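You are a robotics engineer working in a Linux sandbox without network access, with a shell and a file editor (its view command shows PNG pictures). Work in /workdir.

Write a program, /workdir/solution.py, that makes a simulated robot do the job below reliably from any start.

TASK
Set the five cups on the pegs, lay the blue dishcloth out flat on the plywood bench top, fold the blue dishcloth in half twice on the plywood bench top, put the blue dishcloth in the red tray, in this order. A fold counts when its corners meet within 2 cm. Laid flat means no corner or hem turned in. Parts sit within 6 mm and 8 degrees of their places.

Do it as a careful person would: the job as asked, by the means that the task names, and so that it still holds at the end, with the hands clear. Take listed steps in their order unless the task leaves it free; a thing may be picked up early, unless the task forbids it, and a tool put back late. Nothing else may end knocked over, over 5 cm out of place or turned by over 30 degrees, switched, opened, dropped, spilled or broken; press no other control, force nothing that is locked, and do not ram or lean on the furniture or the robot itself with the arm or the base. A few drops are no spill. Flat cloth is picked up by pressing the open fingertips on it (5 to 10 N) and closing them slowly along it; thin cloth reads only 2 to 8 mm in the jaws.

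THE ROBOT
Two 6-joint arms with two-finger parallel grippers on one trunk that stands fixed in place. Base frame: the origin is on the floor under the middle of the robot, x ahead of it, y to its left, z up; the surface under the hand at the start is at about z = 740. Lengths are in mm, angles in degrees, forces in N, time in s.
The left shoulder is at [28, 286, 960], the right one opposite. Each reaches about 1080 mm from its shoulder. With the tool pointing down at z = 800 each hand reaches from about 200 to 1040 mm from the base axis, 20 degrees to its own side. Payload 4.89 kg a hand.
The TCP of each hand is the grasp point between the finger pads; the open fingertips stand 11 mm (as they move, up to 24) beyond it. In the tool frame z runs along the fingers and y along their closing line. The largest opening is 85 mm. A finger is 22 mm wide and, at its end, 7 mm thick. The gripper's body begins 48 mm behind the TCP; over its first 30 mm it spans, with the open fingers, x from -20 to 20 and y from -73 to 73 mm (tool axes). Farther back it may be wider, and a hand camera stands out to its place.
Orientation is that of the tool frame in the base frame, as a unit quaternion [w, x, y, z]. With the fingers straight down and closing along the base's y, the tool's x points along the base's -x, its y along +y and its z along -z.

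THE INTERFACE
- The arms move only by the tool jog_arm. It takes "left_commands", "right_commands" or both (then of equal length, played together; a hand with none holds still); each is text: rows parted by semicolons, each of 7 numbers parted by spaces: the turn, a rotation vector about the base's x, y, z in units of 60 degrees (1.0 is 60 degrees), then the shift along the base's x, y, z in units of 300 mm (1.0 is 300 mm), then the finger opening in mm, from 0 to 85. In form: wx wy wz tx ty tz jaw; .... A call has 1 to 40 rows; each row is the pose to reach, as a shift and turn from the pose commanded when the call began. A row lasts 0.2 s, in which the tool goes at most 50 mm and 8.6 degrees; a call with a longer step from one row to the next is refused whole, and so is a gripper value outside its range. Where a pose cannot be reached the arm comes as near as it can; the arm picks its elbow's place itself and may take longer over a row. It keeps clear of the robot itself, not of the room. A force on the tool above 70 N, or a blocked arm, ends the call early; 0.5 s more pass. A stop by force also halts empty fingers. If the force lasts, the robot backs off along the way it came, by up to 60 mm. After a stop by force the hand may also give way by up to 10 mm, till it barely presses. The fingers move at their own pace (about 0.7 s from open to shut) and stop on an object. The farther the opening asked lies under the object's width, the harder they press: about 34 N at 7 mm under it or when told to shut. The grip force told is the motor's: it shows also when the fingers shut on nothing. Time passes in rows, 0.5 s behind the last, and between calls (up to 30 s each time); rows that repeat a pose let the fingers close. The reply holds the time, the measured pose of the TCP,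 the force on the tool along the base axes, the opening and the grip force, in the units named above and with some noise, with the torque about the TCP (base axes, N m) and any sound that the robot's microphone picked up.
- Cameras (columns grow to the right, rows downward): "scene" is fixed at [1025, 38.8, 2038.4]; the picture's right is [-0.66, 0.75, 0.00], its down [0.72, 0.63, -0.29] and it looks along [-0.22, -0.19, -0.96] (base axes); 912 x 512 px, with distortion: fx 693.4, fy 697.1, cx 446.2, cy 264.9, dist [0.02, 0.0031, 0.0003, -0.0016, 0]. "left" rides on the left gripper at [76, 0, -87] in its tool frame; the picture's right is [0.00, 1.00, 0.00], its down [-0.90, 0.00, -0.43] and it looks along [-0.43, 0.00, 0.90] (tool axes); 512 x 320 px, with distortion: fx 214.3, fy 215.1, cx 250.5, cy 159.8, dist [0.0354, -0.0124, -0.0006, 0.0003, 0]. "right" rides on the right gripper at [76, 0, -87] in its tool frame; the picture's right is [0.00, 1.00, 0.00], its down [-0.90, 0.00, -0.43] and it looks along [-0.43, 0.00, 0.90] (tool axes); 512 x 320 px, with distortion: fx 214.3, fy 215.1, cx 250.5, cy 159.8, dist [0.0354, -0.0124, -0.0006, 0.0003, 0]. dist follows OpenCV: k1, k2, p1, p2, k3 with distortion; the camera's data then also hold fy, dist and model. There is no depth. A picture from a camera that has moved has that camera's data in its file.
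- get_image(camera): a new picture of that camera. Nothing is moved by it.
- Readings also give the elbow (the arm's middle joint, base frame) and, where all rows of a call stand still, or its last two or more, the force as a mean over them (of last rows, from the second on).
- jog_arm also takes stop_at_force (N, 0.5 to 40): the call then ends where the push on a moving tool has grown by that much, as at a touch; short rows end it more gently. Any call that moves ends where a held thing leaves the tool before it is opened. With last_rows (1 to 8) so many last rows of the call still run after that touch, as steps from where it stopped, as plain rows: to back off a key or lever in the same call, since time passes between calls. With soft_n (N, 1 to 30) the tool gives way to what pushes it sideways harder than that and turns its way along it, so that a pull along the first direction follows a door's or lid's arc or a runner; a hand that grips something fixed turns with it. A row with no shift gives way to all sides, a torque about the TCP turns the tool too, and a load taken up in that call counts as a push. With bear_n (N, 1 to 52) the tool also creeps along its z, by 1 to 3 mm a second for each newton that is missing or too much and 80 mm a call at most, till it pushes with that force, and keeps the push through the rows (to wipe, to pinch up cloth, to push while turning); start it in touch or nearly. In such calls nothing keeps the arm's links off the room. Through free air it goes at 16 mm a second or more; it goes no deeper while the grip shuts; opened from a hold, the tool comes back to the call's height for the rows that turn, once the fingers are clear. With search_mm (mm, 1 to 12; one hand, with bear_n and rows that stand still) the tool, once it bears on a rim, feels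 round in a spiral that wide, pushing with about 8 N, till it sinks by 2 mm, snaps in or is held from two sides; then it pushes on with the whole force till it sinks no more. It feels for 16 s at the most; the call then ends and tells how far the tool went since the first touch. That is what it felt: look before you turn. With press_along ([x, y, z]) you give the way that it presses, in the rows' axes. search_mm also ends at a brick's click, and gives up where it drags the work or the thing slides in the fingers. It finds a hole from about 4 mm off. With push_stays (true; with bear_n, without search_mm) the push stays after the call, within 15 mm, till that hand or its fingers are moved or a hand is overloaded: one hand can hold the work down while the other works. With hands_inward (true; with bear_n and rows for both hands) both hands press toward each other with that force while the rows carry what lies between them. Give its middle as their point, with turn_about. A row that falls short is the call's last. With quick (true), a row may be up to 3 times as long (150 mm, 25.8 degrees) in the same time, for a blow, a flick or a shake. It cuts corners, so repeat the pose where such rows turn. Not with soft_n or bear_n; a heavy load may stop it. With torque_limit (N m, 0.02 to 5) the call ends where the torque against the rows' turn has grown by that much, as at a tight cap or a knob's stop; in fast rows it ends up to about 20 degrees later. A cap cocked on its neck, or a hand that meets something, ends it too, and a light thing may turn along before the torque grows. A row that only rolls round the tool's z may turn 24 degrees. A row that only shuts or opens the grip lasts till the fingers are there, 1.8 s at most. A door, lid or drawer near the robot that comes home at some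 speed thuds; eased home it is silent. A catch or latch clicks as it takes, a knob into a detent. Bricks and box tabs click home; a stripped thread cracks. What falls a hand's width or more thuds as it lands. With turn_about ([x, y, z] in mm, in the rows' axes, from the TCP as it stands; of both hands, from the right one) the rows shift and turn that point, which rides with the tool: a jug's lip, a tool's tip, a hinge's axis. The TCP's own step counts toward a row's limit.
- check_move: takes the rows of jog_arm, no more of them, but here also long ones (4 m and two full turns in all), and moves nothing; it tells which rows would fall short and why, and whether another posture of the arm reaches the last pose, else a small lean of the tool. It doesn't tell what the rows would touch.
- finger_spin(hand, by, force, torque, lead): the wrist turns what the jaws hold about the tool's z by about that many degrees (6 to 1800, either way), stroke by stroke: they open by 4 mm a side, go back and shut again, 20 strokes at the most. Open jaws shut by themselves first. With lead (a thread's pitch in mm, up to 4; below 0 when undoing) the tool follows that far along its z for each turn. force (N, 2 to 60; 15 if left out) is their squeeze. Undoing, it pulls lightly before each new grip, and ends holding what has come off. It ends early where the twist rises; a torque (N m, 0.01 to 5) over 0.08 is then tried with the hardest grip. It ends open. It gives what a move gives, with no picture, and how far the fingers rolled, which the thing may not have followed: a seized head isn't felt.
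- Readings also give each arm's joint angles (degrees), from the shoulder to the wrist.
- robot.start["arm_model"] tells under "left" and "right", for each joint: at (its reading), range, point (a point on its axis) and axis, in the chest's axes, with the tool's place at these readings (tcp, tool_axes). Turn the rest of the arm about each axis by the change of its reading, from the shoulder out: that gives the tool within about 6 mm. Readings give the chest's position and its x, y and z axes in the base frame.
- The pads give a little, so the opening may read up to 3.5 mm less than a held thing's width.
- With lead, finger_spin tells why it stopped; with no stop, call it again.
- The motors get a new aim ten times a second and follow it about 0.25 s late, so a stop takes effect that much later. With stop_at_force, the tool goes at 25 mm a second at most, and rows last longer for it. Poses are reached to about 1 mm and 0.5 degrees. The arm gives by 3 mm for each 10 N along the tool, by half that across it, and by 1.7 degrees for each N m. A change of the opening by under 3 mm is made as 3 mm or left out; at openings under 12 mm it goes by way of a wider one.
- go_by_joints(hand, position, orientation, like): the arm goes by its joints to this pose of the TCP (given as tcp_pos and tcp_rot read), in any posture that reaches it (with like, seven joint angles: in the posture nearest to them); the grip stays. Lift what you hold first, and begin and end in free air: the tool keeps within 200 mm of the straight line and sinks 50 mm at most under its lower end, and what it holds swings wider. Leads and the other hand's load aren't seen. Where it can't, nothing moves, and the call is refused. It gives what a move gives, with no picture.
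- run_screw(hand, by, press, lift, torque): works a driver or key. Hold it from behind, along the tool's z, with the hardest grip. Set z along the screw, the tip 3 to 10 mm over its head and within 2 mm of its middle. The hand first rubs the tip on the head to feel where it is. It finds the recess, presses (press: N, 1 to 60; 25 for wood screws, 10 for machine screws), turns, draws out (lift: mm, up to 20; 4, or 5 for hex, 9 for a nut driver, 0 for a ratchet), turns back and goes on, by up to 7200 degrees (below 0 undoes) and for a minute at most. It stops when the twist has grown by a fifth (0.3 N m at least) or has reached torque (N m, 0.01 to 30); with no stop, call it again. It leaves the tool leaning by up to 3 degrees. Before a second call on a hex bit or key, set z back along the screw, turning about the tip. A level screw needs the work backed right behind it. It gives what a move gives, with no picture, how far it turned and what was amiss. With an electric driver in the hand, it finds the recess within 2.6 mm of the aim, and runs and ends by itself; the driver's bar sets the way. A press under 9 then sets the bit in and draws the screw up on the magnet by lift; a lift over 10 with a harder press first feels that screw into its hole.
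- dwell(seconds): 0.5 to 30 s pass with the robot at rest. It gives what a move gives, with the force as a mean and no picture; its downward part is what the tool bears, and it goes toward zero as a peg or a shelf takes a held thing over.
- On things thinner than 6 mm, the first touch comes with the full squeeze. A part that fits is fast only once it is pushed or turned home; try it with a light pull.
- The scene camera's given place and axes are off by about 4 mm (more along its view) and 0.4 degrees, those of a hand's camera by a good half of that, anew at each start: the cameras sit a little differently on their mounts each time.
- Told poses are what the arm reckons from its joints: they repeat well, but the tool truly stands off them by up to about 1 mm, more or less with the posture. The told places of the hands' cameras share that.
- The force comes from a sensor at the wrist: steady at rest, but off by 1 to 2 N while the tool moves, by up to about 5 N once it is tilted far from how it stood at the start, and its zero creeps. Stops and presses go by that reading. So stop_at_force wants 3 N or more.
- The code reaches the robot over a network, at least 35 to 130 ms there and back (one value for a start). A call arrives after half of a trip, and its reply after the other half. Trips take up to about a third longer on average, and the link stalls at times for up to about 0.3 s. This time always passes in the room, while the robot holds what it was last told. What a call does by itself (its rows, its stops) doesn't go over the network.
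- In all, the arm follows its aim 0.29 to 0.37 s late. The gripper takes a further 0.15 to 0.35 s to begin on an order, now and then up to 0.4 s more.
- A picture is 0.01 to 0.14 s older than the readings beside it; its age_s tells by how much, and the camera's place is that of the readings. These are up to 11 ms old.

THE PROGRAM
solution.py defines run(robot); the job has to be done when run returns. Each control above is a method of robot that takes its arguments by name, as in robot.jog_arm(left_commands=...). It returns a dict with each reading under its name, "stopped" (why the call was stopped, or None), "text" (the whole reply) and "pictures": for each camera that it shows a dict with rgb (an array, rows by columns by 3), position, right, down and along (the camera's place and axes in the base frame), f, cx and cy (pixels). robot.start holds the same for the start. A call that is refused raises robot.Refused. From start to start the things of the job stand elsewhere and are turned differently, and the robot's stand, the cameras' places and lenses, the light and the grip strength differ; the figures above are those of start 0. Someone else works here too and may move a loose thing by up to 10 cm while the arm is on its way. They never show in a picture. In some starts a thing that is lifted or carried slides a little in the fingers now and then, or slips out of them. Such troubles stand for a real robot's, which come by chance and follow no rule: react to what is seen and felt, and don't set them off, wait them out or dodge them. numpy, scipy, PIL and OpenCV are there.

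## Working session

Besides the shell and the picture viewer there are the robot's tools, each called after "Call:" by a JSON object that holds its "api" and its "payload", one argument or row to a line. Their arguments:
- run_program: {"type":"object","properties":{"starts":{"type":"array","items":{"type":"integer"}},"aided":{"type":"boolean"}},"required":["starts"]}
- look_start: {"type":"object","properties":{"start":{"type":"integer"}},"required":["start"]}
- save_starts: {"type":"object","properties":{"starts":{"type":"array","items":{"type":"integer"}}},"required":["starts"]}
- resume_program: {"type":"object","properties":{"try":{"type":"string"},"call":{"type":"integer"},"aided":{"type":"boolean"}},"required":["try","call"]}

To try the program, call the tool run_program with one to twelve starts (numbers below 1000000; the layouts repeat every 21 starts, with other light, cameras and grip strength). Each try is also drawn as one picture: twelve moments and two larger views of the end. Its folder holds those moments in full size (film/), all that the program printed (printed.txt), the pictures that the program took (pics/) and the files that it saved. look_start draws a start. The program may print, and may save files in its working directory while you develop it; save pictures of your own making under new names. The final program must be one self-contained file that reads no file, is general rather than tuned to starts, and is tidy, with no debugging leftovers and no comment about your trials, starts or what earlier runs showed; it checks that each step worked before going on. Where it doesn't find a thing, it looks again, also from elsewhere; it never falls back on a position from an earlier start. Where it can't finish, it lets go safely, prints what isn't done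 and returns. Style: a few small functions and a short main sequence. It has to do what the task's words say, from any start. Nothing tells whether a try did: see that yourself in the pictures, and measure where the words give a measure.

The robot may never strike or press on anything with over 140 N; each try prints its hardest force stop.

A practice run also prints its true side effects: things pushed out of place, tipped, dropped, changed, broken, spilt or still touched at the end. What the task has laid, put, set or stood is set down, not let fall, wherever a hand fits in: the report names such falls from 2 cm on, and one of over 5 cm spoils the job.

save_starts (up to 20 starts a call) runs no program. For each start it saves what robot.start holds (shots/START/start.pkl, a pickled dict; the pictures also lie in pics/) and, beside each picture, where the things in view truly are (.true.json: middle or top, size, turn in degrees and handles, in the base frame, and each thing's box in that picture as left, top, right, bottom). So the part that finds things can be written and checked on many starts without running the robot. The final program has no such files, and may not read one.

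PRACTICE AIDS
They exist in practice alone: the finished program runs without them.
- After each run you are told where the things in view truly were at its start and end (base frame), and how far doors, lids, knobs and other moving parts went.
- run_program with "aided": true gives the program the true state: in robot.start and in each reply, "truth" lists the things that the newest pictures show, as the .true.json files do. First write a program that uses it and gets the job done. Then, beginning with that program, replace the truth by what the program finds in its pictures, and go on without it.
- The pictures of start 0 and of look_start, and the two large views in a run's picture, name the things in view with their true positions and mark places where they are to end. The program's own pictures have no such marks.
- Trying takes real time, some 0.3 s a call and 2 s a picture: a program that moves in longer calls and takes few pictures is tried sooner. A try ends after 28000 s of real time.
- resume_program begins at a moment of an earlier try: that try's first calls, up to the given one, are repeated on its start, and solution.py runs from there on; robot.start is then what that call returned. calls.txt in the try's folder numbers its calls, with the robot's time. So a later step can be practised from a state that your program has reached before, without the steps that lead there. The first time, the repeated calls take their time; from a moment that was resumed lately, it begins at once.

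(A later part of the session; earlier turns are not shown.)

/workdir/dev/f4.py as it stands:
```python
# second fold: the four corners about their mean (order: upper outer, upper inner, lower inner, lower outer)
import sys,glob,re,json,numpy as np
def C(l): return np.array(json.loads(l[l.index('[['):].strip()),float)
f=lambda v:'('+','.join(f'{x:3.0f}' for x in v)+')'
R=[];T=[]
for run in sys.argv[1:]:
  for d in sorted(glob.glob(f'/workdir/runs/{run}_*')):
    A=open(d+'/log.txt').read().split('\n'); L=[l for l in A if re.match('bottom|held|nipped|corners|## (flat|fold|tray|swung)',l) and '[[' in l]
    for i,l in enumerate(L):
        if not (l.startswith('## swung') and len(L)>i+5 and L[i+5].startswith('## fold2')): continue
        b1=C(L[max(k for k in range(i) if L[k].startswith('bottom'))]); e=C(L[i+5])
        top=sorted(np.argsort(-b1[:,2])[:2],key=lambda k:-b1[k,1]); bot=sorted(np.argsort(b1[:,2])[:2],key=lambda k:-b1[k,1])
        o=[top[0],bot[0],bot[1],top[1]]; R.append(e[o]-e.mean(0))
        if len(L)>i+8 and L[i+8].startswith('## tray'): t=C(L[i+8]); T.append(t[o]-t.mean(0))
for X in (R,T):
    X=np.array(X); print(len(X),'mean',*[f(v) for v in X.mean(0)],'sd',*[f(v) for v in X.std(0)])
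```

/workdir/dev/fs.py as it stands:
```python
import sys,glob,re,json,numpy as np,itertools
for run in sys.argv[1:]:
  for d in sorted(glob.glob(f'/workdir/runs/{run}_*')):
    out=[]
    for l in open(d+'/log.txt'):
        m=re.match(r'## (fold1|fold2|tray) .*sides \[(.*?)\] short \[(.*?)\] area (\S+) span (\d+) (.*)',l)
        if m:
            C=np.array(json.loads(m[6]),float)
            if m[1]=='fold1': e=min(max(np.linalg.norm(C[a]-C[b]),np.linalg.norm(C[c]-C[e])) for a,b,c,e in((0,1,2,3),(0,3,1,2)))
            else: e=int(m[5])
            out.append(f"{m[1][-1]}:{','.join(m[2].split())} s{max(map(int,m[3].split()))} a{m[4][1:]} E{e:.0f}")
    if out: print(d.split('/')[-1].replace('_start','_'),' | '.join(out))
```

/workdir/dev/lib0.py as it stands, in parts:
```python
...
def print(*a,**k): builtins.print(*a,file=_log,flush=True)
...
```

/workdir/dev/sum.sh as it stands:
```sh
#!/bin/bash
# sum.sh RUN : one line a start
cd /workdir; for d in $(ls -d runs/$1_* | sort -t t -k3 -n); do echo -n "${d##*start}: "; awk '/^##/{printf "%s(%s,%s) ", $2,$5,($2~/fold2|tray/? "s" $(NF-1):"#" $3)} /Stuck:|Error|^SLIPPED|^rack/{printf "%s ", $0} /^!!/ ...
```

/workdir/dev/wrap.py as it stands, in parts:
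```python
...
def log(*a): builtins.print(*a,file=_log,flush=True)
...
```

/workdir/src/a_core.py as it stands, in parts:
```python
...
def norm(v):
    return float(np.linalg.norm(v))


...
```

Call:
{"api": "run_program", "payload": {
  "starts": [117,118,119,120,121,122,123,124,125,126],
  "aided": true
}}

```text
start 117: the program ran to its end; ended at 933 s after 403 calls; force stops 0; side effects: none; picture: runs/054_start117/film.png
truly, at the start (base frame, mm): cup drainer middle [723.0, -137.0, 761.0], turned -89.0 degrees; green dosing cup middle [667.0, 76.0, 760.0], turned -103.0 degrees; green dosing cup middle [621.0, 1.0, 760.0], turned 129.0 degrees; green dosing cup middle [689.0, -393.0, 760.0], turned 114.0 degrees; green dosing cup middle [633.0, -91.0, 760.0], turned -34.0 degrees; green dosing cup middle [704.0, -317.0, 760.0], turned -105.0 degrees; blue dishcloth middle [870.0, -401.0, 757.0], its own corners [[860.0, -333.0, 745.0], [782.0, -450.0, 742.0], [828.0, -491.0, 741.0], [976.0, -373.0, 742.0]], 30% lying open; plywood bench top top [888.0, -337.0, 740.0], turned -90.0 degrees; cloth tray top [896.0, -95.0, 744.0], turned -90.0 degrees; purple tip cap middle [663.0, 187.0, 748.0], turned 180.0 degrees; white squeeze bottle middle [748.0, 90.0, 778.0], turned -82.0 degrees; black tip cap middle [663.0, 242.0, 748.0], turned 180.0 degrees; pink nozzle middle [728.0, 177.0, 757.0], turned 180.0 degrees; white nozzle middle [728.0, 239.0, 757.0], turned 180.0 degrees; white tip cap middle [663.0, 297.0, 748.0], turned 180.0 degrees; purple squeeze bottle middle [838.0, 90.0, 778.0], turned -101.0 degrees
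truly, at the end (base frame, mm): cup drainer middle [723.0, -137.0, 761.0], turned -89.0 degrees; green dosing cup middle [722.0, -27.0, 772.0], turned -73.0 degrees; green dosing cup middle [723.0, -81.0, 772.0], turned 179.0 degrees; green dosing cup middle [725.0, -246.0, 772.0], turned 113.0 degrees; green dosing cup middle [723.0, -137.0, 772.0], turned 36.0 degrees; green dosing cup middle [725.0, -192.0, 772.0], turned -104.0 degrees; blue dishcloth middle [891.0, -104.0, 748.0], its own corners [[824.0, -176.0, 745.0], [819.0, -168.0, 746.0], [822.0, -181.0, 749.0], [828.0, -177.0, 757.0]], 27% lying open; plywood bench top top [888.0, -337.0, 740.0], turned -90.0 degrees; cloth tray top [896.0, -95.0, 744.0], turned -90.0 degrees; black tip cap middle [663.0, 242.0, 748.0], turned 180.0 degrees; purple tip cap middle [663.0, 187.0, 748.0], turned 180.0 degrees; white tip cap middle [663.0, 297.0, 748.0], turned 180.0 degrees; pink tip cap middle [663.0, 352.0, 748.0], turned 180.0 degrees; white nozzle middle [728.0, 239.0, 757.0], turned 180.0 degrees; pink nozzle middle [728.0, 177.0, 757.0], turned 180.0 degrees; black nozzle middle [728.0, 301.0, 757.0], turned 180.0 degrees
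Done.

start 118: the program ran to its end; ended at 851 s after 374 calls; force stops 0; side effects: none; picture: runs/054_start118/film.png
truly, at the start (base frame, mm): cup drainer middle [725.0, -106.0, 761.0], turned -90.0 degrees; green dosing cup middle [656.0, -261.0, 760.0], turned 92.0 degrees; green dosing cup middle [631.0, -48.0, 760.0], turned -52.0 degrees; green dosing cup middle [658.0, 83.0, 760.0], turned -34.0 degrees; green dosing cup middle [650.0, -184.0, 760.0], turned -166.0 degrees; green dosing cup middle [688.0, -378.0, 760.0], turned -12.0 degrees; blue dishcloth middle [940.0, -366.0, 759.0], its own corners [[909.0, -300.0, 741.0], [890.0, -419.0, 751.0], [909.0, -433.0, 752.0], [1041.0, -338.0, 741.0]], 26% lying open; plywood bench top top [888.0, -336.0, 740.0], turned -90.0 degrees; cloth tray top [896.0, -95.0, 744.0], turned -90.0 degrees; purple tip cap middle [663.0, 187.0, 748.0], turned -180.0 degrees; white squeeze bottle middle [748.0, 90.0, 778.0], turned -82.0 degrees; black tip cap middle [663.0, 242.0, 748.0], turned -180.0 degrees; pink nozzle middle [728.0, 177.0, 757.0], turned -180.0 degrees; white nozzle middle [728.0, 239.0, 757.0], turned 180.0 degrees; white tip cap middle [663.0, 297.0, 748.0], turned -180.0 degrees; black nozzle middle [728.0, 301.0, 757.0], turned 180.0 degrees
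truly, at the end (base frame, mm): cup drainer middle [725.0, -106.0, 761.0], turned -90.0 degrees; green dosing cup middle [726.0, -162.0, 772.0], turned 112.0 degrees; green dosing cup middle [726.0, -52.0, 772.0], turned 8.0 degrees; green dosing cup middle [726.0, 5.0, 772.0], turned -23.0 degrees; green dosing cup middle [726.0, -105.0, 772.0], turned -46.0 degrees; green dosing cup middle [725.0, -217.0, 772.0], turned -12.0 degrees; blue dishcloth middle [894.0, -98.0, 748.0], its own corners [[828.0, -171.0, 745.0], [827.0, -169.0, 753.0], [822.0, -171.0, 748.0], [824.0, -169.0, 746.0]], 25% lying open; plywood bench top top [888.0, -336.0, 740.0], turned -90.0 degrees; cloth tray top [896.0, -95.0, 744.0], turned -90.0 degrees; purple tip cap middle [663.0, 187.0, 748.0], turned -180.0 degrees; pink nozzle middle [728.0, 177.0, 757.0], turned -180.0 degrees; white squeeze bottle middle [748.0, 90.0, 778.0], turned -82.0 degrees; yellow t-shirt middle [744.0, -785.0, 764.0], its own corners (two of the hem, then the upper outer ends) [[737.0, -755.0, 741.0], [725.0, -777.0, 741.0], [768.0, -834.0, 741.0], [664.0, -769.0, 747.0]], the middle of its top edge [805.0, -784.0, 750.0], 23% lying open; purple squeeze bottle middle [838.0, 90.0, 778.0], turned -101.0 degrees; bottle caddy middle [860.0, 270.0, 756.0], turned -90.0 degrees
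Done.

start 119: the program ran to its end; ended at 607 s after 293 calls; force stops 0; side effects: none; picture: runs/054_start119/film.png
truly, at the start (base frame, mm): cup drainer middle [723.0, -99.0, 761.0], turned -92.0 degrees; green dosing cup middle [780.0, 202.0, 760.0], turned -180.0 degrees; green dosing cup middle [640.0, -15.0, 760.0], turned 157.0 degrees; green dosing cup middle [636.0, -117.0, 760.0], turned 170.0 degrees; green dosing cup middle [638.0, -197.0, 760.0], turned -165.0 degrees; green dosing cup middle [663.0, -283.0, 760.0], turned -143.0 degrees; blue dishcloth middle [929.0, -295.0, 758.0], its own corners [[879.0, -240.0, 741.0], [873.0, -370.0, 742.0], [950.0, -396.0, 741.0], [980.0, -167.0, 741.0]], 34% lying open; plywood bench top top [888.0, -286.0, 740.0], turned -90.0 degrees; cloth tray top [896.0, -45.0, 744.0], turned -90.0 degrees; white squeeze bottle middle [748.0, 140.0, 778.0], turned -82.0 degrees; purple tip cap middle [663.0, 237.0, 748.0], turned -180.0 degrees; pink nozzle middle [728.0, 227.0, 757.0], turned -180.0 degrees; black tip cap middle [663.0, 292.0, 748.0], turned -180.0 degrees; white nozzle middle [728.0, 289.0, 757.0], turned 180.0 degrees; white tip cap middle [663.0, 347.0, 748.0], turned -180.0 degrees; purple squeeze bottle middle [838.0, 140.0, 778.0], turned -101.0 degrees
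truly, at the end (base frame, mm): cup drainer middle [723.0, -99.0, 761.0], turned -92.0 degrees; green dosing cup middle [724.0, 12.0, 772.0], turned 79.0 degrees; green dosing cup middle [725.0, -43.0, 772.0], turned -134.0 degrees; green dosing cup middle [723.0, -97.0, 772.0], turned -71.0 degrees; green dosing cup middle [721.0, -152.0, 772.0], turned -53.0 degrees; green dosing cup middle [719.0, -210.0, 772.0], turned -143.0 degrees; blue dishcloth middle [891.0, -50.0, 748.0], its own corners [[819.0, -115.0, 747.0], [818.0, -117.0, 745.0], [821.0, -121.0, 754.0], [818.0, -119.0, 749.0]], 25% lying open; plywood bench top top [888.0, -286.0, 740.0], turned -90.0 degrees; cloth tray top [896.0, -45.0, 744.0], turned -90.0 degrees; purple tip cap middle [663.0, 237.0, 748.0], turned -180.0 degrees; black tip cap middle [663.0, 292.0, 748.0], turned -180.0 degrees; white tip cap middle [663.0, 347.0, 748.0], turned -180.0 degrees; pink nozzle middle [728.0, 227.0, 757.0], turned -180.0 degrees; white nozzle middle [728.0, 289.0, 757.0], turned 180.0 degrees; pink tip cap middle [663.0, 402.0, 748.0], turned -180.0 degrees; white squeeze bottle middle [748.0, 140.0, 778.0], turned -82.0 degrees
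Done.

start 120: the program ran to its end; ended at 821 s after 370 calls; force stops 0; side effects: none; picture: runs/054_start120/film.png
truly, at the start (base frame, mm): cup drainer middle [730.0, -165.0, 761.0], turned -91.0 degrees; green dosing cup middle [640.0, -52.0, 760.0], turned -171.0 degrees; green dosing cup middle [639.0, -127.0, 760.0], turned -127.0 degrees; green dosing cup middle [615.0, 20.0, 760.0], turned -140.0 degrees; green dosing cup middle [632.0, -257.0, 760.0], turned 152.0 degrees; green dosing cup middle [630.0, -323.0, 760.0], turned -175.0 degrees; blue dishcloth middle [829.0, -372.0, 757.0], its own corners [[808.0, -311.0, 741.0], [763.0, -423.0, 755.0], [806.0, -451.0, 741.0], [923.0, -382.0, 741.0]], 30% lying open; plywood bench top top [888.0, -336.0, 740.0], turned -90.0 degrees; cloth tray top [896.0, -95.0, 744.0], turned -90.0 degrees; white squeeze bottle middle [748.0, 90.0, 778.0], turned -82.0 degrees; purple tip cap middle [663.0, 187.0, 748.0], turned -180.0 degrees; pink nozzle middle [728.0, 177.0, 757.0], turned -180.0 degrees; black tip cap middle [663.0, 242.0, 748.0], turned -180.0 degrees; white nozzle middle [728.0, 239.0, 757.0], turned 180.0 degrees; purple squeeze bottle middle [838.0, 90.0, 778.0], turned -101.0 degrees; white tip cap middle [663.0, 297.0, 748.0], turned -180.0 degrees
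truly, at the end (base frame, mm): cup drainer middle [743.0, -168.0, 761.0], turned -88.0 degrees; green dosing cup middle [743.0, -115.0, 772.0], turned -39.0 degrees; green dosing cup middle [744.0, -171.0, 772.0], turned -41.0 degrees; green dosing cup middle [742.0, -58.0, 772.0], turned -133.0 degrees; green dosing cup middle [747.0, -226.0, 772.0], turned -166.0 degrees; green dosing cup middle [747.0, -276.0, 772.0], turned -175.0 degrees; blue dishcloth middle [892.0, -100.0, 748.0], its own corners [[826.0, -174.0, 757.0], [821.0, -169.0, 745.0], [821.0, -169.0, 749.0], [823.0, -172.0, 754.0]], 25% lying open; plywood bench top top [888.0, -336.0, 740.0], turned -90.0 degrees; cloth tray top [896.0, -95.0, 744.0], turned -90.0 degrees; black tip cap middle [663.0, 242.0, 748.0], turned -180.0 degrees; purple tip cap middle [663.0, 187.0, 748.0], turned -180.0 degrees; white tip cap middle [663.0, 297.0, 748.0], turned -180.0 degrees; pink tip cap middle [663.0, 352.0, 748.0], turned -180.0 degrees; white nozzle middle [728.0, 239.0, 757.0], turned 180.0 degrees; pink nozzle middle [728.0, 177.0, 757.0], turned -180.0 degrees; black nozzle middle [728.0, 301.0, 757.0], turned 180.0 degrees
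Done.

start 121: the program ran to its end; ended at 714 s after 328 calls; force stops 0; side effects: none; picture: runs/054_start121/film.png
truly, at the start (base frame, mm): cup drainer middle [719.0, -176.0, 761.0], turned -88.0 degrees; green dosing cup middle [655.0, 126.0, 760.0], turned 52.0 degrees; green dosing cup middle [623.0, -52.0, 760.0], turned 170.0 degrees; green dosing cup middle [622.0, -124.0, 760.0], turned -128.0 degrees; green dosing cup middle [622.0, -198.0, 760.0], turned 173.0 degrees; green dosing cup middle [620.0, -289.0, 760.0], turned -79.0 degrees; blue dishcloth middle [859.0, -360.0, 759.0], its own corners [[800.0, -299.0, 741.0], [813.0, -410.0, 743.0], [848.0, -451.0, 762.0], [944.0, -301.0, 742.0]], 26% lying open; plywood bench top top [888.0, -336.0, 740.0], turned -90.0 degrees; cloth tray top [896.0, -95.0, 744.0], turned -90.0 degrees; white squeeze bottle middle [748.0, 90.0, 778.0], turned -82.0 degrees; purple tip cap middle [663.0, 187.0, 748.0], turned -180.0 degrees; pink nozzle middle [728.0, 177.0, 757.0], turned -180.0 degrees; black tip cap middle [663.0, 242.0, 748.0], turned -180.0 degrees; white nozzle middle [728.0, 239.0, 757.0], turned 180.0 degrees; white tip cap middle [663.0, 297.0, 748.0], turned -180.0 degrees; purple squeeze bottle middle [838.0, 90.0, 778.0], turned -101.0 degrees
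truly, at the end (base frame, mm): cup drainer middle [719.0, -176.0, 761.0], turned -88.0 degrees; green dosing cup middle [724.0, -285.0, 772.0], turned 48.0 degrees; green dosing cup middle [715.0, -68.0, 772.0], turned -49.0 degrees; green dosing cup middle [717.0, -121.0, 772.0], turned -72.0 degrees; green dosing cup middle [720.0, -176.0, 772.0], turned -136.0 degrees; green dosing cup middle [722.0, -231.0, 772.0], turned -31.0 degrees; blue dishcloth middle [896.0, -93.0, 748.0], its own corners [[822.0, -163.0, 755.0], [819.0, -160.0, 755.0], [820.0, -156.0, 749.0], [823.0, -154.0, 746.0]], 27% lying open; plywood bench top top [888.0, -336.0, 740.0], turned -90.0 degrees; cloth tray top [896.0, -95.0, 744.0], turned -90.0 degrees; black tip cap middle [663.0, 242.0, 748.0], turned -180.0 degrees; purple tip cap middle [663.0, 187.0, 748.0], turned -180.0 degrees; white tip cap middle [663.0, 297.0, 748.0], turned -180.0 degrees; pink tip cap middle [663.0, 352.0, 748.0], turned -180.0 degrees; white nozzle middle [728.0, 239.0, 757.0], turned 180.0 degrees; pink nozzle middle [728.0, 177.0, 757.0], turned -180.0 degrees; black nozzle middle [728.0, 301.0, 757.0], turned 180.0 degrees
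Done.

start 122: the program ran to its end; ended at 1860 s after 852 calls; force stops 0; side effects: none; picture: runs/054_start122/film.png
truly, at the start (base frame, mm): cup drainer middle [712.0, -234.0, 761.0], turned -90.0 degrees; green dosing cup middle [666.0, 8.0, 760.0], turned 71.0 degrees; green dosing cup middle [619.0, -62.0, 760.0], turned 118.0 degrees; green dosing cup middle [762.0, -542.0, 760.0], turned -24.0 degrees; green dosing cup middle [630.0, -166.0, 760.0], turned 103.0 degrees; green dosing cup middle [739.0, -434.0, 760.0], turned 111.0 degrees; blue dishcloth middle [836.0, -450.0, 760.0], its own corners [[831.0, -387.0, 741.0], [745.0, -480.0, 762.0], [777.0, -519.0, 750.0], [950.0, -395.0, 741.0]], 29% lying open; plywood bench top top [888.0, -436.0, 740.0], turned -90.0 degrees; cloth tray top [896.0, -195.0, 744.0], turned -90.0 degrees; purple tip cap middle [663.0, 87.0, 748.0], turned -180.0 degrees; white squeeze bottle middle [748.0, -10.0, 778.0], turned -82.0 degrees; pink nozzle middle [728.0, 77.0, 757.0], turned -180.0 degrees; black tip cap middle [663.0, 142.0, 748.0], turned -180.0 degrees; white nozzle middle [728.0, 139.0, 757.0], turned 180.0 degrees; white tip cap middle [663.0, 197.0, 748.0], turned -180.0 degrees; black nozzle middle [728.0, 201.0, 757.0], turned 180.0 degrees
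truly, at the end (base frame, mm): cup drainer middle [713.0, -233.0, 761.0], turned -90.0 degrees; green dosing cup middle [715.0, -124.0, 772.0], turned 71.0 degrees; green dosing cup middle [714.0, -179.0, 772.0], turned 118.0 degrees; green dosing cup middle [712.0, -344.0, 772.0], turned 16.0 degrees; green dosing cup middle [714.0, -235.0, 772.0], turned 172.0 degrees; green dosing cup middle [713.0, -289.0, 772.0], turned -138.0 degrees; blue dishcloth middle [892.0, -190.0, 748.0], its own corners [[814.0, -254.0, 751.0], [818.0, -255.0, 751.0], [822.0, -259.0, 757.0], [813.0, -249.0, 745.0]], 27% lying open; plywood bench top top [888.0, -436.0, 740.0], turned -90.0 degrees; cloth tray top [896.0, -195.0, 744.0], turned -90.0 degrees; pink tip cap middle [663.0, 252.0, 748.0], turned -180.0 degrees; white tip cap middle [663.0, 197.0, 748.0], turned -180.0 degrees; black tip cap middle [663.0, 142.0, 748.0], turned -180.0 degrees; purple tip cap middle [663.0, 87.0, 748.0], turned -180.0 degrees; black nozzle middle [728.0, 201.0, 757.0], turned 180.0 degrees; purple nozzle middle [728.0, 263.0, 757.0], turned -180.0 degrees; white nozzle middle [728.0, 139.0, 757.0], turned 180.0 degrees
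Done.

start 123: the program ran to its end; ended at 839 s after 391 calls; force stops 0; side effects: none; picture: runs/054_start123/film.png
truly, at the start (base frame, mm): cup drainer middle [720.0, -157.0, 761.0], turned -88.0 degrees; green dosing cup middle [681.0, 91.0, 760.0], turned -134.0 degrees; green dosing cup middle [633.0, -25.0, 760.0], turned -165.0 degrees; green dosing cup middle [629.0, -154.0, 760.0], turned -154.0 degrees; green dosing cup middle [714.0, -448.0, 760.0], turned 1.0 degrees; green dosing cup middle [602.0, -356.0, 760.0], turned -149.0 degrees; blue dishcloth middle [838.0, -317.0, 756.0], its own corners [[829.0, -259.0, 741.0], [732.0, -362.0, 745.0], [817.0, -450.0, 741.0], [963.0, -310.0, 742.0]], 38% lying open; plywood bench top top [888.0, -336.0, 740.0], turned -90.0 degrees; cloth tray top [896.0, -95.0, 744.0], turned -90.0 degrees; white squeeze bottle middle [748.0, 90.0, 778.0], turned -82.0 degrees; purple tip cap middle [663.0, 187.0, 748.0], turned -180.0 degrees; pink nozzle middle [728.0, 177.0, 757.0], turned -180.0 degrees; black tip cap middle [663.0, 242.0, 748.0], turned -180.0 degrees; white nozzle middle [728.0, 239.0, 757.0], turned 180.0 degrees; white tip cap middle [663.0, 297.0, 748.0], turned -180.0 degrees; purple squeeze bottle middle [838.0, 90.0, 778.0], turned -101.0 degrees
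truly, at the end (base frame, mm): cup drainer middle [717.0, -155.0, 761.0], turned -88.0 degrees; green dosing cup middle [713.0, -43.0, 772.0], turned -74.0 degrees; green dosing cup middle [714.0, -98.0, 772.0], turned -85.0 degrees; green dosing cup middle [715.0, -153.0, 772.0], turned -84.0 degrees; green dosing cup middle [719.0, -266.0, 772.0], turned 1.0 degrees; green dosing cup middle [717.0, -210.0, 772.0], turned -149.0 degrees; blue dishcloth middle [891.0, -88.0, 748.0], its own corners [[816.0, -159.0, 749.0], [821.0, -159.0, 756.0], [817.0, -154.0, 745.0], [813.0, -144.0, 746.0]], 27% lying open; plywood bench top top [888.0, -336.0, 740.0], turned -90.0 degrees; cloth tray top [896.0, -95.0, 744.0], turned -90.0 degrees; black tip cap middle [663.0, 242.0, 748.0], turned -180.0 degrees; purple tip cap middle [663.0, 187.0, 748.0], turned -180.0 degrees; white tip cap middle [663.0, 297.0, 748.0], turned -180.0 degrees; pink tip cap middle [663.0, 352.0, 748.0], turned -180.0 degrees; white nozzle middle [728.0, 239.0, 757.0], turned 180.0 degrees; pink nozzle middle [728.0, 177.0, 757.0], turned -180.0 degrees; black nozzle middle [728.0, 301.0, 757.0], turned 180.0 degrees
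Done.

start 124: the program ran to its end; ended at 1859 s after 873 calls; force stops 0; side effects: none; picture: runs/054_start124/film.png
truly, at the start (base frame, mm): cup drainer middle [717.0, -150.0, 761.0], turned -89.0 degrees; green dosing cup middle [622.0, 62.0, 760.0], turned -153.0 degrees; green dosing cup middle [613.0, -36.0, 760.0], turned -171.0 degrees; green dosing cup middle [629.0, -140.0, 760.0], turned -25.0 degrees; green dosing cup middle [652.0, -415.0, 760.0], turned 52.0 degrees; green dosing cup middle [634.0, -308.0, 760.0], turned -92.0 degrees; blue dishcloth middle [895.0, -402.0, 758.0], its own corners [[896.0, -336.0, 742.0], [803.0, -431.0, 742.0], [821.0, -494.0, 741.0], [1023.0, -374.0, 741.0]], 31% lying open; plywood bench top top [888.0, -336.0, 740.0], turned -90.0 degrees; cloth tray top [896.0, -95.0, 744.0], turned -90.0 degrees; white squeeze bottle middle [748.0, 90.0, 778.0], turned -82.0 degrees; purple tip cap middle [663.0, 187.0, 748.0], turned -180.0 degrees; pink nozzle middle [728.0, 177.0, 757.0], turned -180.0 degrees; purple squeeze bottle middle [838.0, 90.0, 778.0], turned -101.0 degrees; black tip cap middle [663.0, 242.0, 748.0], turned -180.0 degrees; white nozzle middle [728.0, 239.0, 757.0], turned 180.0 degrees; white tip cap middle [663.0, 297.0, 748.0], turned -180.0 degrees
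truly, at the end (base frame, mm): cup drainer middle [717.0, -150.0, 761.0], turned -89.0 degrees; green dosing cup middle [714.0, -41.0, 772.0], turned -153.0 degrees; green dosing cup middle [715.0, -94.0, 772.0], turned -124.0 degrees; green dosing cup middle [717.0, -149.0, 772.0], turned 46.0 degrees; green dosing cup middle [718.0, -260.0, 772.0], turned 51.0 degrees; green dosing cup middle [718.0, -206.0, 772.0], turned -73.0 degrees; blue dishcloth middle [889.0, -104.0, 749.0], its own corners [[823.0, -179.0, 751.0], [824.0, -178.0, 755.0], [825.0, -179.0, 758.0], [823.0, -178.0, 745.0]], 26% lying open; plywood bench top top [888.0, -336.0, 740.0], turned -90.0 degrees; cloth tray top [896.0, -95.0, 744.0], turned -90.0 degrees; black tip cap middle [663.0, 242.0, 748.0], turned -180.0 degrees; purple tip cap middle [663.0, 187.0, 748.0], turned -180.0 degrees; white tip cap middle [663.0, 297.0, 748.0], turned -180.0 degrees; pink tip cap middle [663.0, 352.0, 748.0], turned -180.0 degrees; white nozzle middle [728.0, 239.0, 757.0], turned 180.0 degrees; pink nozzle middle [728.0, 177.0, 757.0], turned -180.0 degrees; black nozzle middle [728.0, 301.0, 757.0], turned 180.0 degrees
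Done.

start 125: the program ran to its end; ended at 1865 s after 867 calls; force stops 0; side effects: dishcloth on the floor; picture: runs/054_start125/film.png
truly, at the start (base frame, mm): cup drainer middle [729.0, -110.0, 761.0], turned -91.0 degrees; green dosing cup middle [626.0, -26.0, 760.0], turned -170.0 degrees; green dosing cup middle [647.0, 109.0, 760.0], turned 170.0 degrees; green dosing cup middle [615.0, -120.0, 760.0], turned -144.0 degrees; green dosing cup middle [640.0, -249.0, 760.0], turned -169.0 degrees; green dosing cup middle [734.0, -446.0, 760.0], turned 4.0 degrees; blue dishcloth middle [878.0, -410.0, 760.0], its own corners [[833.0, -335.0, 741.0], [841.0, -465.0, 749.0], [849.0, -478.0, 759.0], [973.0, -398.0, 741.0]], 26% lying open; plywood bench top top [888.0, -337.0, 740.0], turned -90.0 degrees; cloth tray top [896.0, -95.0, 744.0], turned -90.0 degrees; white squeeze bottle middle [748.0, 90.0, 778.0], turned -82.0 degrees; purple tip cap middle [663.0, 187.0, 748.0], turned 180.0 degrees; pink nozzle middle [728.0, 177.0, 757.0], turned 180.0 degrees; purple squeeze bottle middle [838.0, 90.0, 778.0], turned -101.0 degrees; black tip cap middle [663.0, 242.0, 748.0], turned 180.0 degrees; white nozzle middle [728.0, 239.0, 757.0], turned 180.0 degrees; white tip cap middle [663.0, 297.0, 748.0], turned 180.0 degrees
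truly, at the end (base frame, mm): cup drainer middle [729.0, -111.0, 761.0], turned -91.0 degrees; green dosing cup middle [730.0, -56.0, 772.0], turned -118.0 degrees; green dosing cup middle [730.0, -1.0, 772.0], turned 170.0 degrees; green dosing cup middle [729.0, -111.0, 772.0], turned -144.0 degrees; green dosing cup middle [728.0, -166.0, 772.0], turned -138.0 degrees; green dosing cup middle [727.0, -220.0, 772.0], turned 15.0 degrees; blue dishcloth middle [560.0, -461.0, 8.0], its own corners [[473.0, -545.0, 10.0], [611.0, -356.0, 1.0], [536.0, -506.0, 38.0], [634.0, -616.0, 5.0]], 45% lying open; plywood bench top top [888.0, -337.0, 740.0], turned -90.0 degrees; cloth tray top [896.0, -95.0, 744.0], turned -90.0 degrees; black tip cap middle [663.0, 242.0, 748.0], turned 180.0 degrees; purple tip cap middle [663.0, 187.0, 748.0], turned 180.0 degrees; white tip cap middle [663.0, 297.0, 748.0], turned 180.0 degrees; pink tip cap middle [663.0, 352.0, 748.0], turned 180.0 degrees; white nozzle middle [728.0, 239.0, 757.0], turned 180.0 degrees; pink nozzle middle [728.0, 177.0, 757.0], turned 180.0 degrees; black nozzle middle [728.0, 301.0, 757.0], turned 180.0 degrees
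Stopped: the dishcloth was not found.
Not done: laying the dishcloth out flat, the first fold, the second fold, putting the dishcloth in the tray.

start 126: the program ran to its end; ended at 2412 s after 1091 calls; force stops 0; side effects: none; picture: runs/054_start126/film.png
truly, at the start (base frame, mm): cup drainer middle [729.0, -135.0, 761.0], turned -89.0 degrees; green dosing cup middle [644.0, 54.0, 760.0], turned 39.0 degrees; green dosing cup middle [629.0, -21.0, 760.0], turned 103.0 degrees; green dosing cup middle [772.0, -428.0, 760.0], turned -113.0 degrees; green dosing cup middle [648.0, -202.0, 760.0], turned -86.0 degrees; green dosing cup middle [651.0, -364.0, 760.0], turned 156.0 degrees; blue dishcloth middle [942.0, -350.0, 757.0], its own corners [[910.0, -305.0, 741.0], [880.0, -431.0, 754.0], [956.0, -463.0, 741.0], [1032.0, -296.0, 741.0]], 32% lying open; plywood bench top top [888.0, -336.0, 740.0], turned -90.0 degrees; cloth tray top [896.0, -95.0, 744.0], turned -90.0 degrees; purple tip cap middle [663.0, 187.0, 748.0], turned -180.0 degrees; white squeeze bottle middle [748.0, 90.0, 778.0], turned -82.0 degrees; black tip cap middle [663.0, 242.0, 748.0], turned -180.0 degrees; pink nozzle middle [728.0, 177.0, 757.0], turned -180.0 degrees; white nozzle middle [728.0, 239.0, 757.0], turned 180.0 degrees; white tip cap middle [663.0, 297.0, 748.0], turned -180.0 degrees; purple squeeze bottle middle [838.0, 90.0, 778.0], turned -101.0 degrees
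truly, at the end (base frame, mm): cup drainer middle [712.0, -204.0, 761.0], turned -89.0 degrees; green dosing cup middle [711.0, -94.0, 772.0], turned 40.0 degrees; green dosing cup middle [712.0, -148.0, 772.0], turned 104.0 degrees; green dosing cup middle [715.0, -313.0, 772.0], turned -113.0 degrees; green dosing cup middle [713.0, -206.0, 772.0], turned 4.0 degrees; green dosing cup middle [714.0, -258.0, 772.0], turned 166.0 degrees; blue dishcloth middle [893.0, -95.0, 748.0], its own corners [[823.0, -162.0, 761.0], [837.0, -146.0, 761.0], [823.0, -167.0, 745.0], [817.0, -158.0, 751.0]], 27% lying open; plywood bench top top [888.0, -336.0, 740.0], turned -90.0 degrees; cloth tray top [896.0, -95.0, 744.0], turned -90.0 degrees; black tip cap middle [663.0, 242.0, 748.0], turned -180.0 degrees; purple tip cap middle [663.0, 187.0, 748.0], turned -180.0 degrees; white tip cap middle [663.0, 297.0, 748.0], turned -180.0 degrees; pink tip cap middle [663.0, 352.0, 748.0], turned -180.0 degrees; white nozzle middle [728.0, 239.0, 757.0], turned 180.0 degrees; pink nozzle middle [728.0, 177.0, 757.0], turned -180.0 degrees; black nozzle middle [728.0, 301.0, 757.0], turned 180.0 degrees
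Done.
```

```bash
cd /workdir; python3 dev/fs.py 054 | cut -c1-330; dev/sum.sh 054 | sed 's/([0-9.]*,#[0-9]*)//g' | cut -c1-500; python3 dev/f3.py 054; python3 dev/f4.py 054; cat > dev/cu.py <<'E'
import sys,glob,re,json,numpy as np
R=[]
for run in sys.argv[1:]:
  for d in sorted(glob.glob(f'/workdir/runs/{run}_*')):
    for l in open(d+'/log.txt'):
        if l.startswith('curl'):
            x,y,a=[float(x) for x in re.findall(r'-?\d+\.?\d*',l[:l.index('[[')])]; C=np.array(json.loads(l[l.index('[['):]),float)
            R.append((C[np.linalg.norm(C[:,:2]-(x,y),axis=1).argmin(),2],a))
for z in sorted({r[0] for r in R}): print(int(z),sorted(int(r[1]) for r in R if r[0]==z))
E
python3 dev/cu.py 054
```

```text
054_117 1:292,143,296,143 s2 a.51 E12 | 2:150,152,148,151 s4 a.27 E16 | y:150,150,150,154 s2 a.28 E16
054_118 1:292,146,294,142 s4 a.50 E9 | 2:141,149,151,151 s1 a.27 E10 | y:144,153,152,153 s2 a.27 E8
054_119 1:296,142,299,145 s2 a.52 E5 | 2:151,151,149,148 s4 a.27 E7 | y:153,149,153,151 s4 a.28 E10
054_120 1:290,145,291,145 s5 a.50 E12 | 2:148,144,144,145 s1 a.26 E10 | y:149,142,146,148 s3 a.26 E13
054_121 1:295,142,296,142 s4 a.52 E5 | 2:150,151,150,151 s2 a.27 E11 | y:156,152,149,155 s4 a.28 E12
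054_122 1:300,143,299,145 s1 a.54 E15 | 2:152,162,150,146 s4 a.28 E15 | 1:302,146,298,145 s2 a.53 E16 | 2:151,162,154,150 s10 a.29 E19 | 1:294,144,299,150 s3 a.52 E19 | 2:157,147,146,144 s3 a.27 E19 | y:158,153,152,150 s6 a.28 E18
054_123 1:299,144,295,144 s4 a.51 E9 | 2:148,153,150,149 s2 a.27 E17 | y:152,148,150,150 s3 a.27 E19
054_124 1:295,143,299,146 s3 a.52 E13 | 2:152,148,146,148 s1 a.27 E17 | y:149,152,151,149 s3 a.27 E13
054_126 1:297,145,297,143 s5 a.52 E24 | 2:148,154,152,146 s4 a.27 E29 | y:150,155,155,149 s5 a.28 E29
117: near near near left left left left brush flat fold1 swung fold2(0.27,s16) tray(0.27,s16) t=933
118: near near left left left left brush flat fold1 swung fold2(0.26,s10) tray(0.25,s8) t=851
119: near face brush flat fold1 swung fold2(0.27,s7) tray(0.25,s10) t=606
120: near near left brush face brush flat fold1 swung fold2(0.26,s10) tray(0.25,s13) t=820
121: near left left brush flat fold1 swung fold2(0.26,s11) tray(0.27,s12) t=714
122: rack [ 712.  -233.7   89.5] [ 0. 56.] near near left left brush flat fold1 swung fold2(0.26,s15) near near face brush flat fold1 swung fold2(0.28,s19) near near left left brush flat fold1 swung fold2(0.26,s19) tray(0.27,s18) rack [ 714.  -178.    89.5] [ -2.  -55.7] t=1859
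123: near near left left left brush flat fold1 swung fold2(0.27,s17) tray(0.27,s19) t=838
124: near near near SLIPPED draw_over_edge 152 2.8 1.0 near fetch near fetch near left left left SLIPPED draw_over_edge 397 0.0 3.5 near face brush face brush left brush face brush flat fold1 swung fold2(0.26,s17) tray(0.26,s13) t=1858
125: near left left SLIPPED draw_over_edge 144 0.3 2.7 near near near left left brush face face left face face left SLIPPED draw_over_edge 542 3.2 0.0 near brush face brush left brush left brush left brush left SLIPPED draw_over_edge 845 0.0 0.9 t=1865
126: rack [ 711.5 -206.    91. ] [ 0.  63.9] near near near left face brush face brush left brush face brush face brush left brush face brush face brush left SLIPPED draw_over_edge 705 0.0 3.0 fetch near near left face brush left brush flat fold1 swung fold2(0.27,s29) tray(0.27,s29) rack [ 711.  -142.    91.1] [  0.5 -64. ] t=2412
054_117 bite (  7,  7) oz (  0,  2) nip (  0, -2,  7) (  1,  0,  5) | seen ( -2, -2) held (  3, -2, 23) ( 10, -1, 18) end (  3, -1, 12) (  6, -5,  5)
054_118 bite (  6,  5) oz (-11,-11) nip ( -6, -5, 18) (  4,  3, 16) | seen ( -2, -2) held (  3, -6, 21) ( 12,  0, 15) end (  2, -4,  3) (  9, -3,  0)
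054_119 bite (  9,  6) oz ( -5, -3) nip (  0, -2, 15) ( -1,  0, 11) | seen ( -1, -1) held (  1, -1, 25) (  7, -1, 24) end ( -2,  1,  4) (  0, -4,  2)
054_120 bite (  9, 10) oz (  1,  5) nip (  1,  0,  6) (  0, -1,  3) | seen ( -2, -2) held (  4, -2, 21) ( 10, -3, 20) end (  0,  1,  5) (  8, -5,  7)
054_121 bite (  7,  8) oz ( -7,  8) nip ( -3, -4, 14) (  0, -1, -1) | seen ( -3, -3) held (  3, -5, 16) (  7,  3, 23) end ( -1,  0,  2) (  4,  0,  3)
054_122 bite (  6,  9) oz (  5, -2) nip (  1, -2,  2) (  0,  1, 11) | seen ( -0, -0) held (  7, -4, 22) (  4,  1, 25) end (  1, -3, 13) (  3, -3, 14)
054_122 bite (  6,  8) oz (  8, -3) nip ( -1, -2, -2) ( -1,  1, 12) | seen ( -0, -1) held (  5, -4, 22) (  5,  1, 25) end (  4, -1, 14) (  3, -1, 16)
054_123 bite (  8,  7) oz (  2, -7) nip (  1, -1,  6) ( -2,  1, 16) | seen ( -1, -1) held (  2, -1, 22) (  5,  0, 23) end ( -2,  1,  9) (  1, -3,  1)
054_124 bite (  7,  6) oz ( -6,  3) nip ( -3,  0, 13) (  0, -1,  4) | seen ( -1, -1) held (  4, -2, 18) ( 10, -1, 23) end ( -1,  1,  2) (  9, -1,  9)
11 mean (  1,  0,  6) ( -1, -3,  2) ( -2,  3, -2) (  2, -1, -6) sd (  3,  5,  2) (  2,  2,  2) (  3,  4,  1) (  2,  4,  2)
9 mean (  4, -1,  6) ( -1, -2,  2) ( -3,  3, -2) ( -0,  0, -5) sd (  3,  5,  1) (  1,  2,  2) (  2,  3,  1) (  2,  4,  2)
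1 [257, 270, 271, 272, 272, 273, 273, 274, 274, 276, 278, 279, 281, 283, 285, 285, 285, 285, 285, 287, 288, 289, 290, 291, 297, 299, 300, 301, 306, 307, 313, 337, 349, 371, 401, 405, 413, 426, 432]
2 [259, 279, 285, 305, 323]
3 [270, 276, 277, 279, 281, 285, 285, 296]
4 [261, 270, 280, 285, 285, 286, 289]
5 [266, 280, 286, 297, 299, 300, 324]
6 [254, 269, 272, 279, 284, 299]
7 [275, 308]
8 [261, 263, 304, 320, 327, 344, 368, 395]
9 [263, 285, 285, 303, 304, 323, 423]
10 [257, 320]
11 [273, 312, 320]
12 [333]
13 [285, 337, 346, 357, 360, 372]
14 [290, 305, 321, 323]
15 [329, 333, 336]
16 [313, 348]
17 [325, 340, 364, 371, 401, 403]
18 [409, 413]
```

```bash
cd /workdir; wc -l src/*.py; cat dev/mk.sh; cat dev/lg.sh; cat dev/sum.sh
```

```text
  298 src/a_core.py
  110 src/b_find.py
  142 src/c_cups.py
   99 src/d_see.py
  107 src/e_handle.py
   72 src/f_hem.py
  156 src/g_spread.py
   65 src/h_fold.py
   33 src/i_tray.py
   66 src/j_lane.py
   56 src/z_main.py
 1204 total
#!/bin/bash
# mk.sh final | mk.sh common.py [dev files]   (dev builds wrap z_main's run unless a dev file defines its own)
cd /workdir
if [ "$1" = final ]; then cat src/[a-z]_*.py | grep -v '# dev$' > solution.py
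else cat src/[a-z]_*.py dev/wrap.py "${@/#/dev/}" > solution.py; fi
python3 -c "import ast;ast.parse(open('solution.py').read())"; python3 -m pyflakes solution.py 2>/dev/null | grep -v "redefinition\|multiple imports" | head
#!/bin/bash
# lg.sh RUN_startS firstcall lastcall
awk -v a=$2 -v b=$3 '{n=substr($1,2)+0} ($1~/^[jp][0-9]/ && n>=a && n<=b)' /workdir/runs/$1/log.txt | sed -E 's/([0-9]{3})\.[0-9]/\1/g; s/stopped in row ([0-9]+).*changed.*/STOP\1/; s/, /,/g; s/ g=[0-9.]+//; s/-0\.[0-9]\b/0/g; s/\b0\.[0-9]([],])/0\1/g; s/ F=\[0,0,0\]//' | cut -c3-${4:-125}
#!/bin/bash
# sum.sh RUN : one line a start
cd /workdir; for d in $(ls -d runs/$1_* | sort -t t -k3 -n); do echo -n "${d##*start}: "; awk '/^##/{printf "%s(%s,%s) ", $2,$5,($2~/fold2|tray/? "s" $(NF-1):"#" $3)} /Stuck:|Error|^SLIPPED|^rack/{printf "%s ", $0} /^!!/ && !/folded yellow|drainer/{printf "[%s] ", substr($0,4,70)} /^real/{printf "t=%d", $4}' $d/log.txt; echo; done
```

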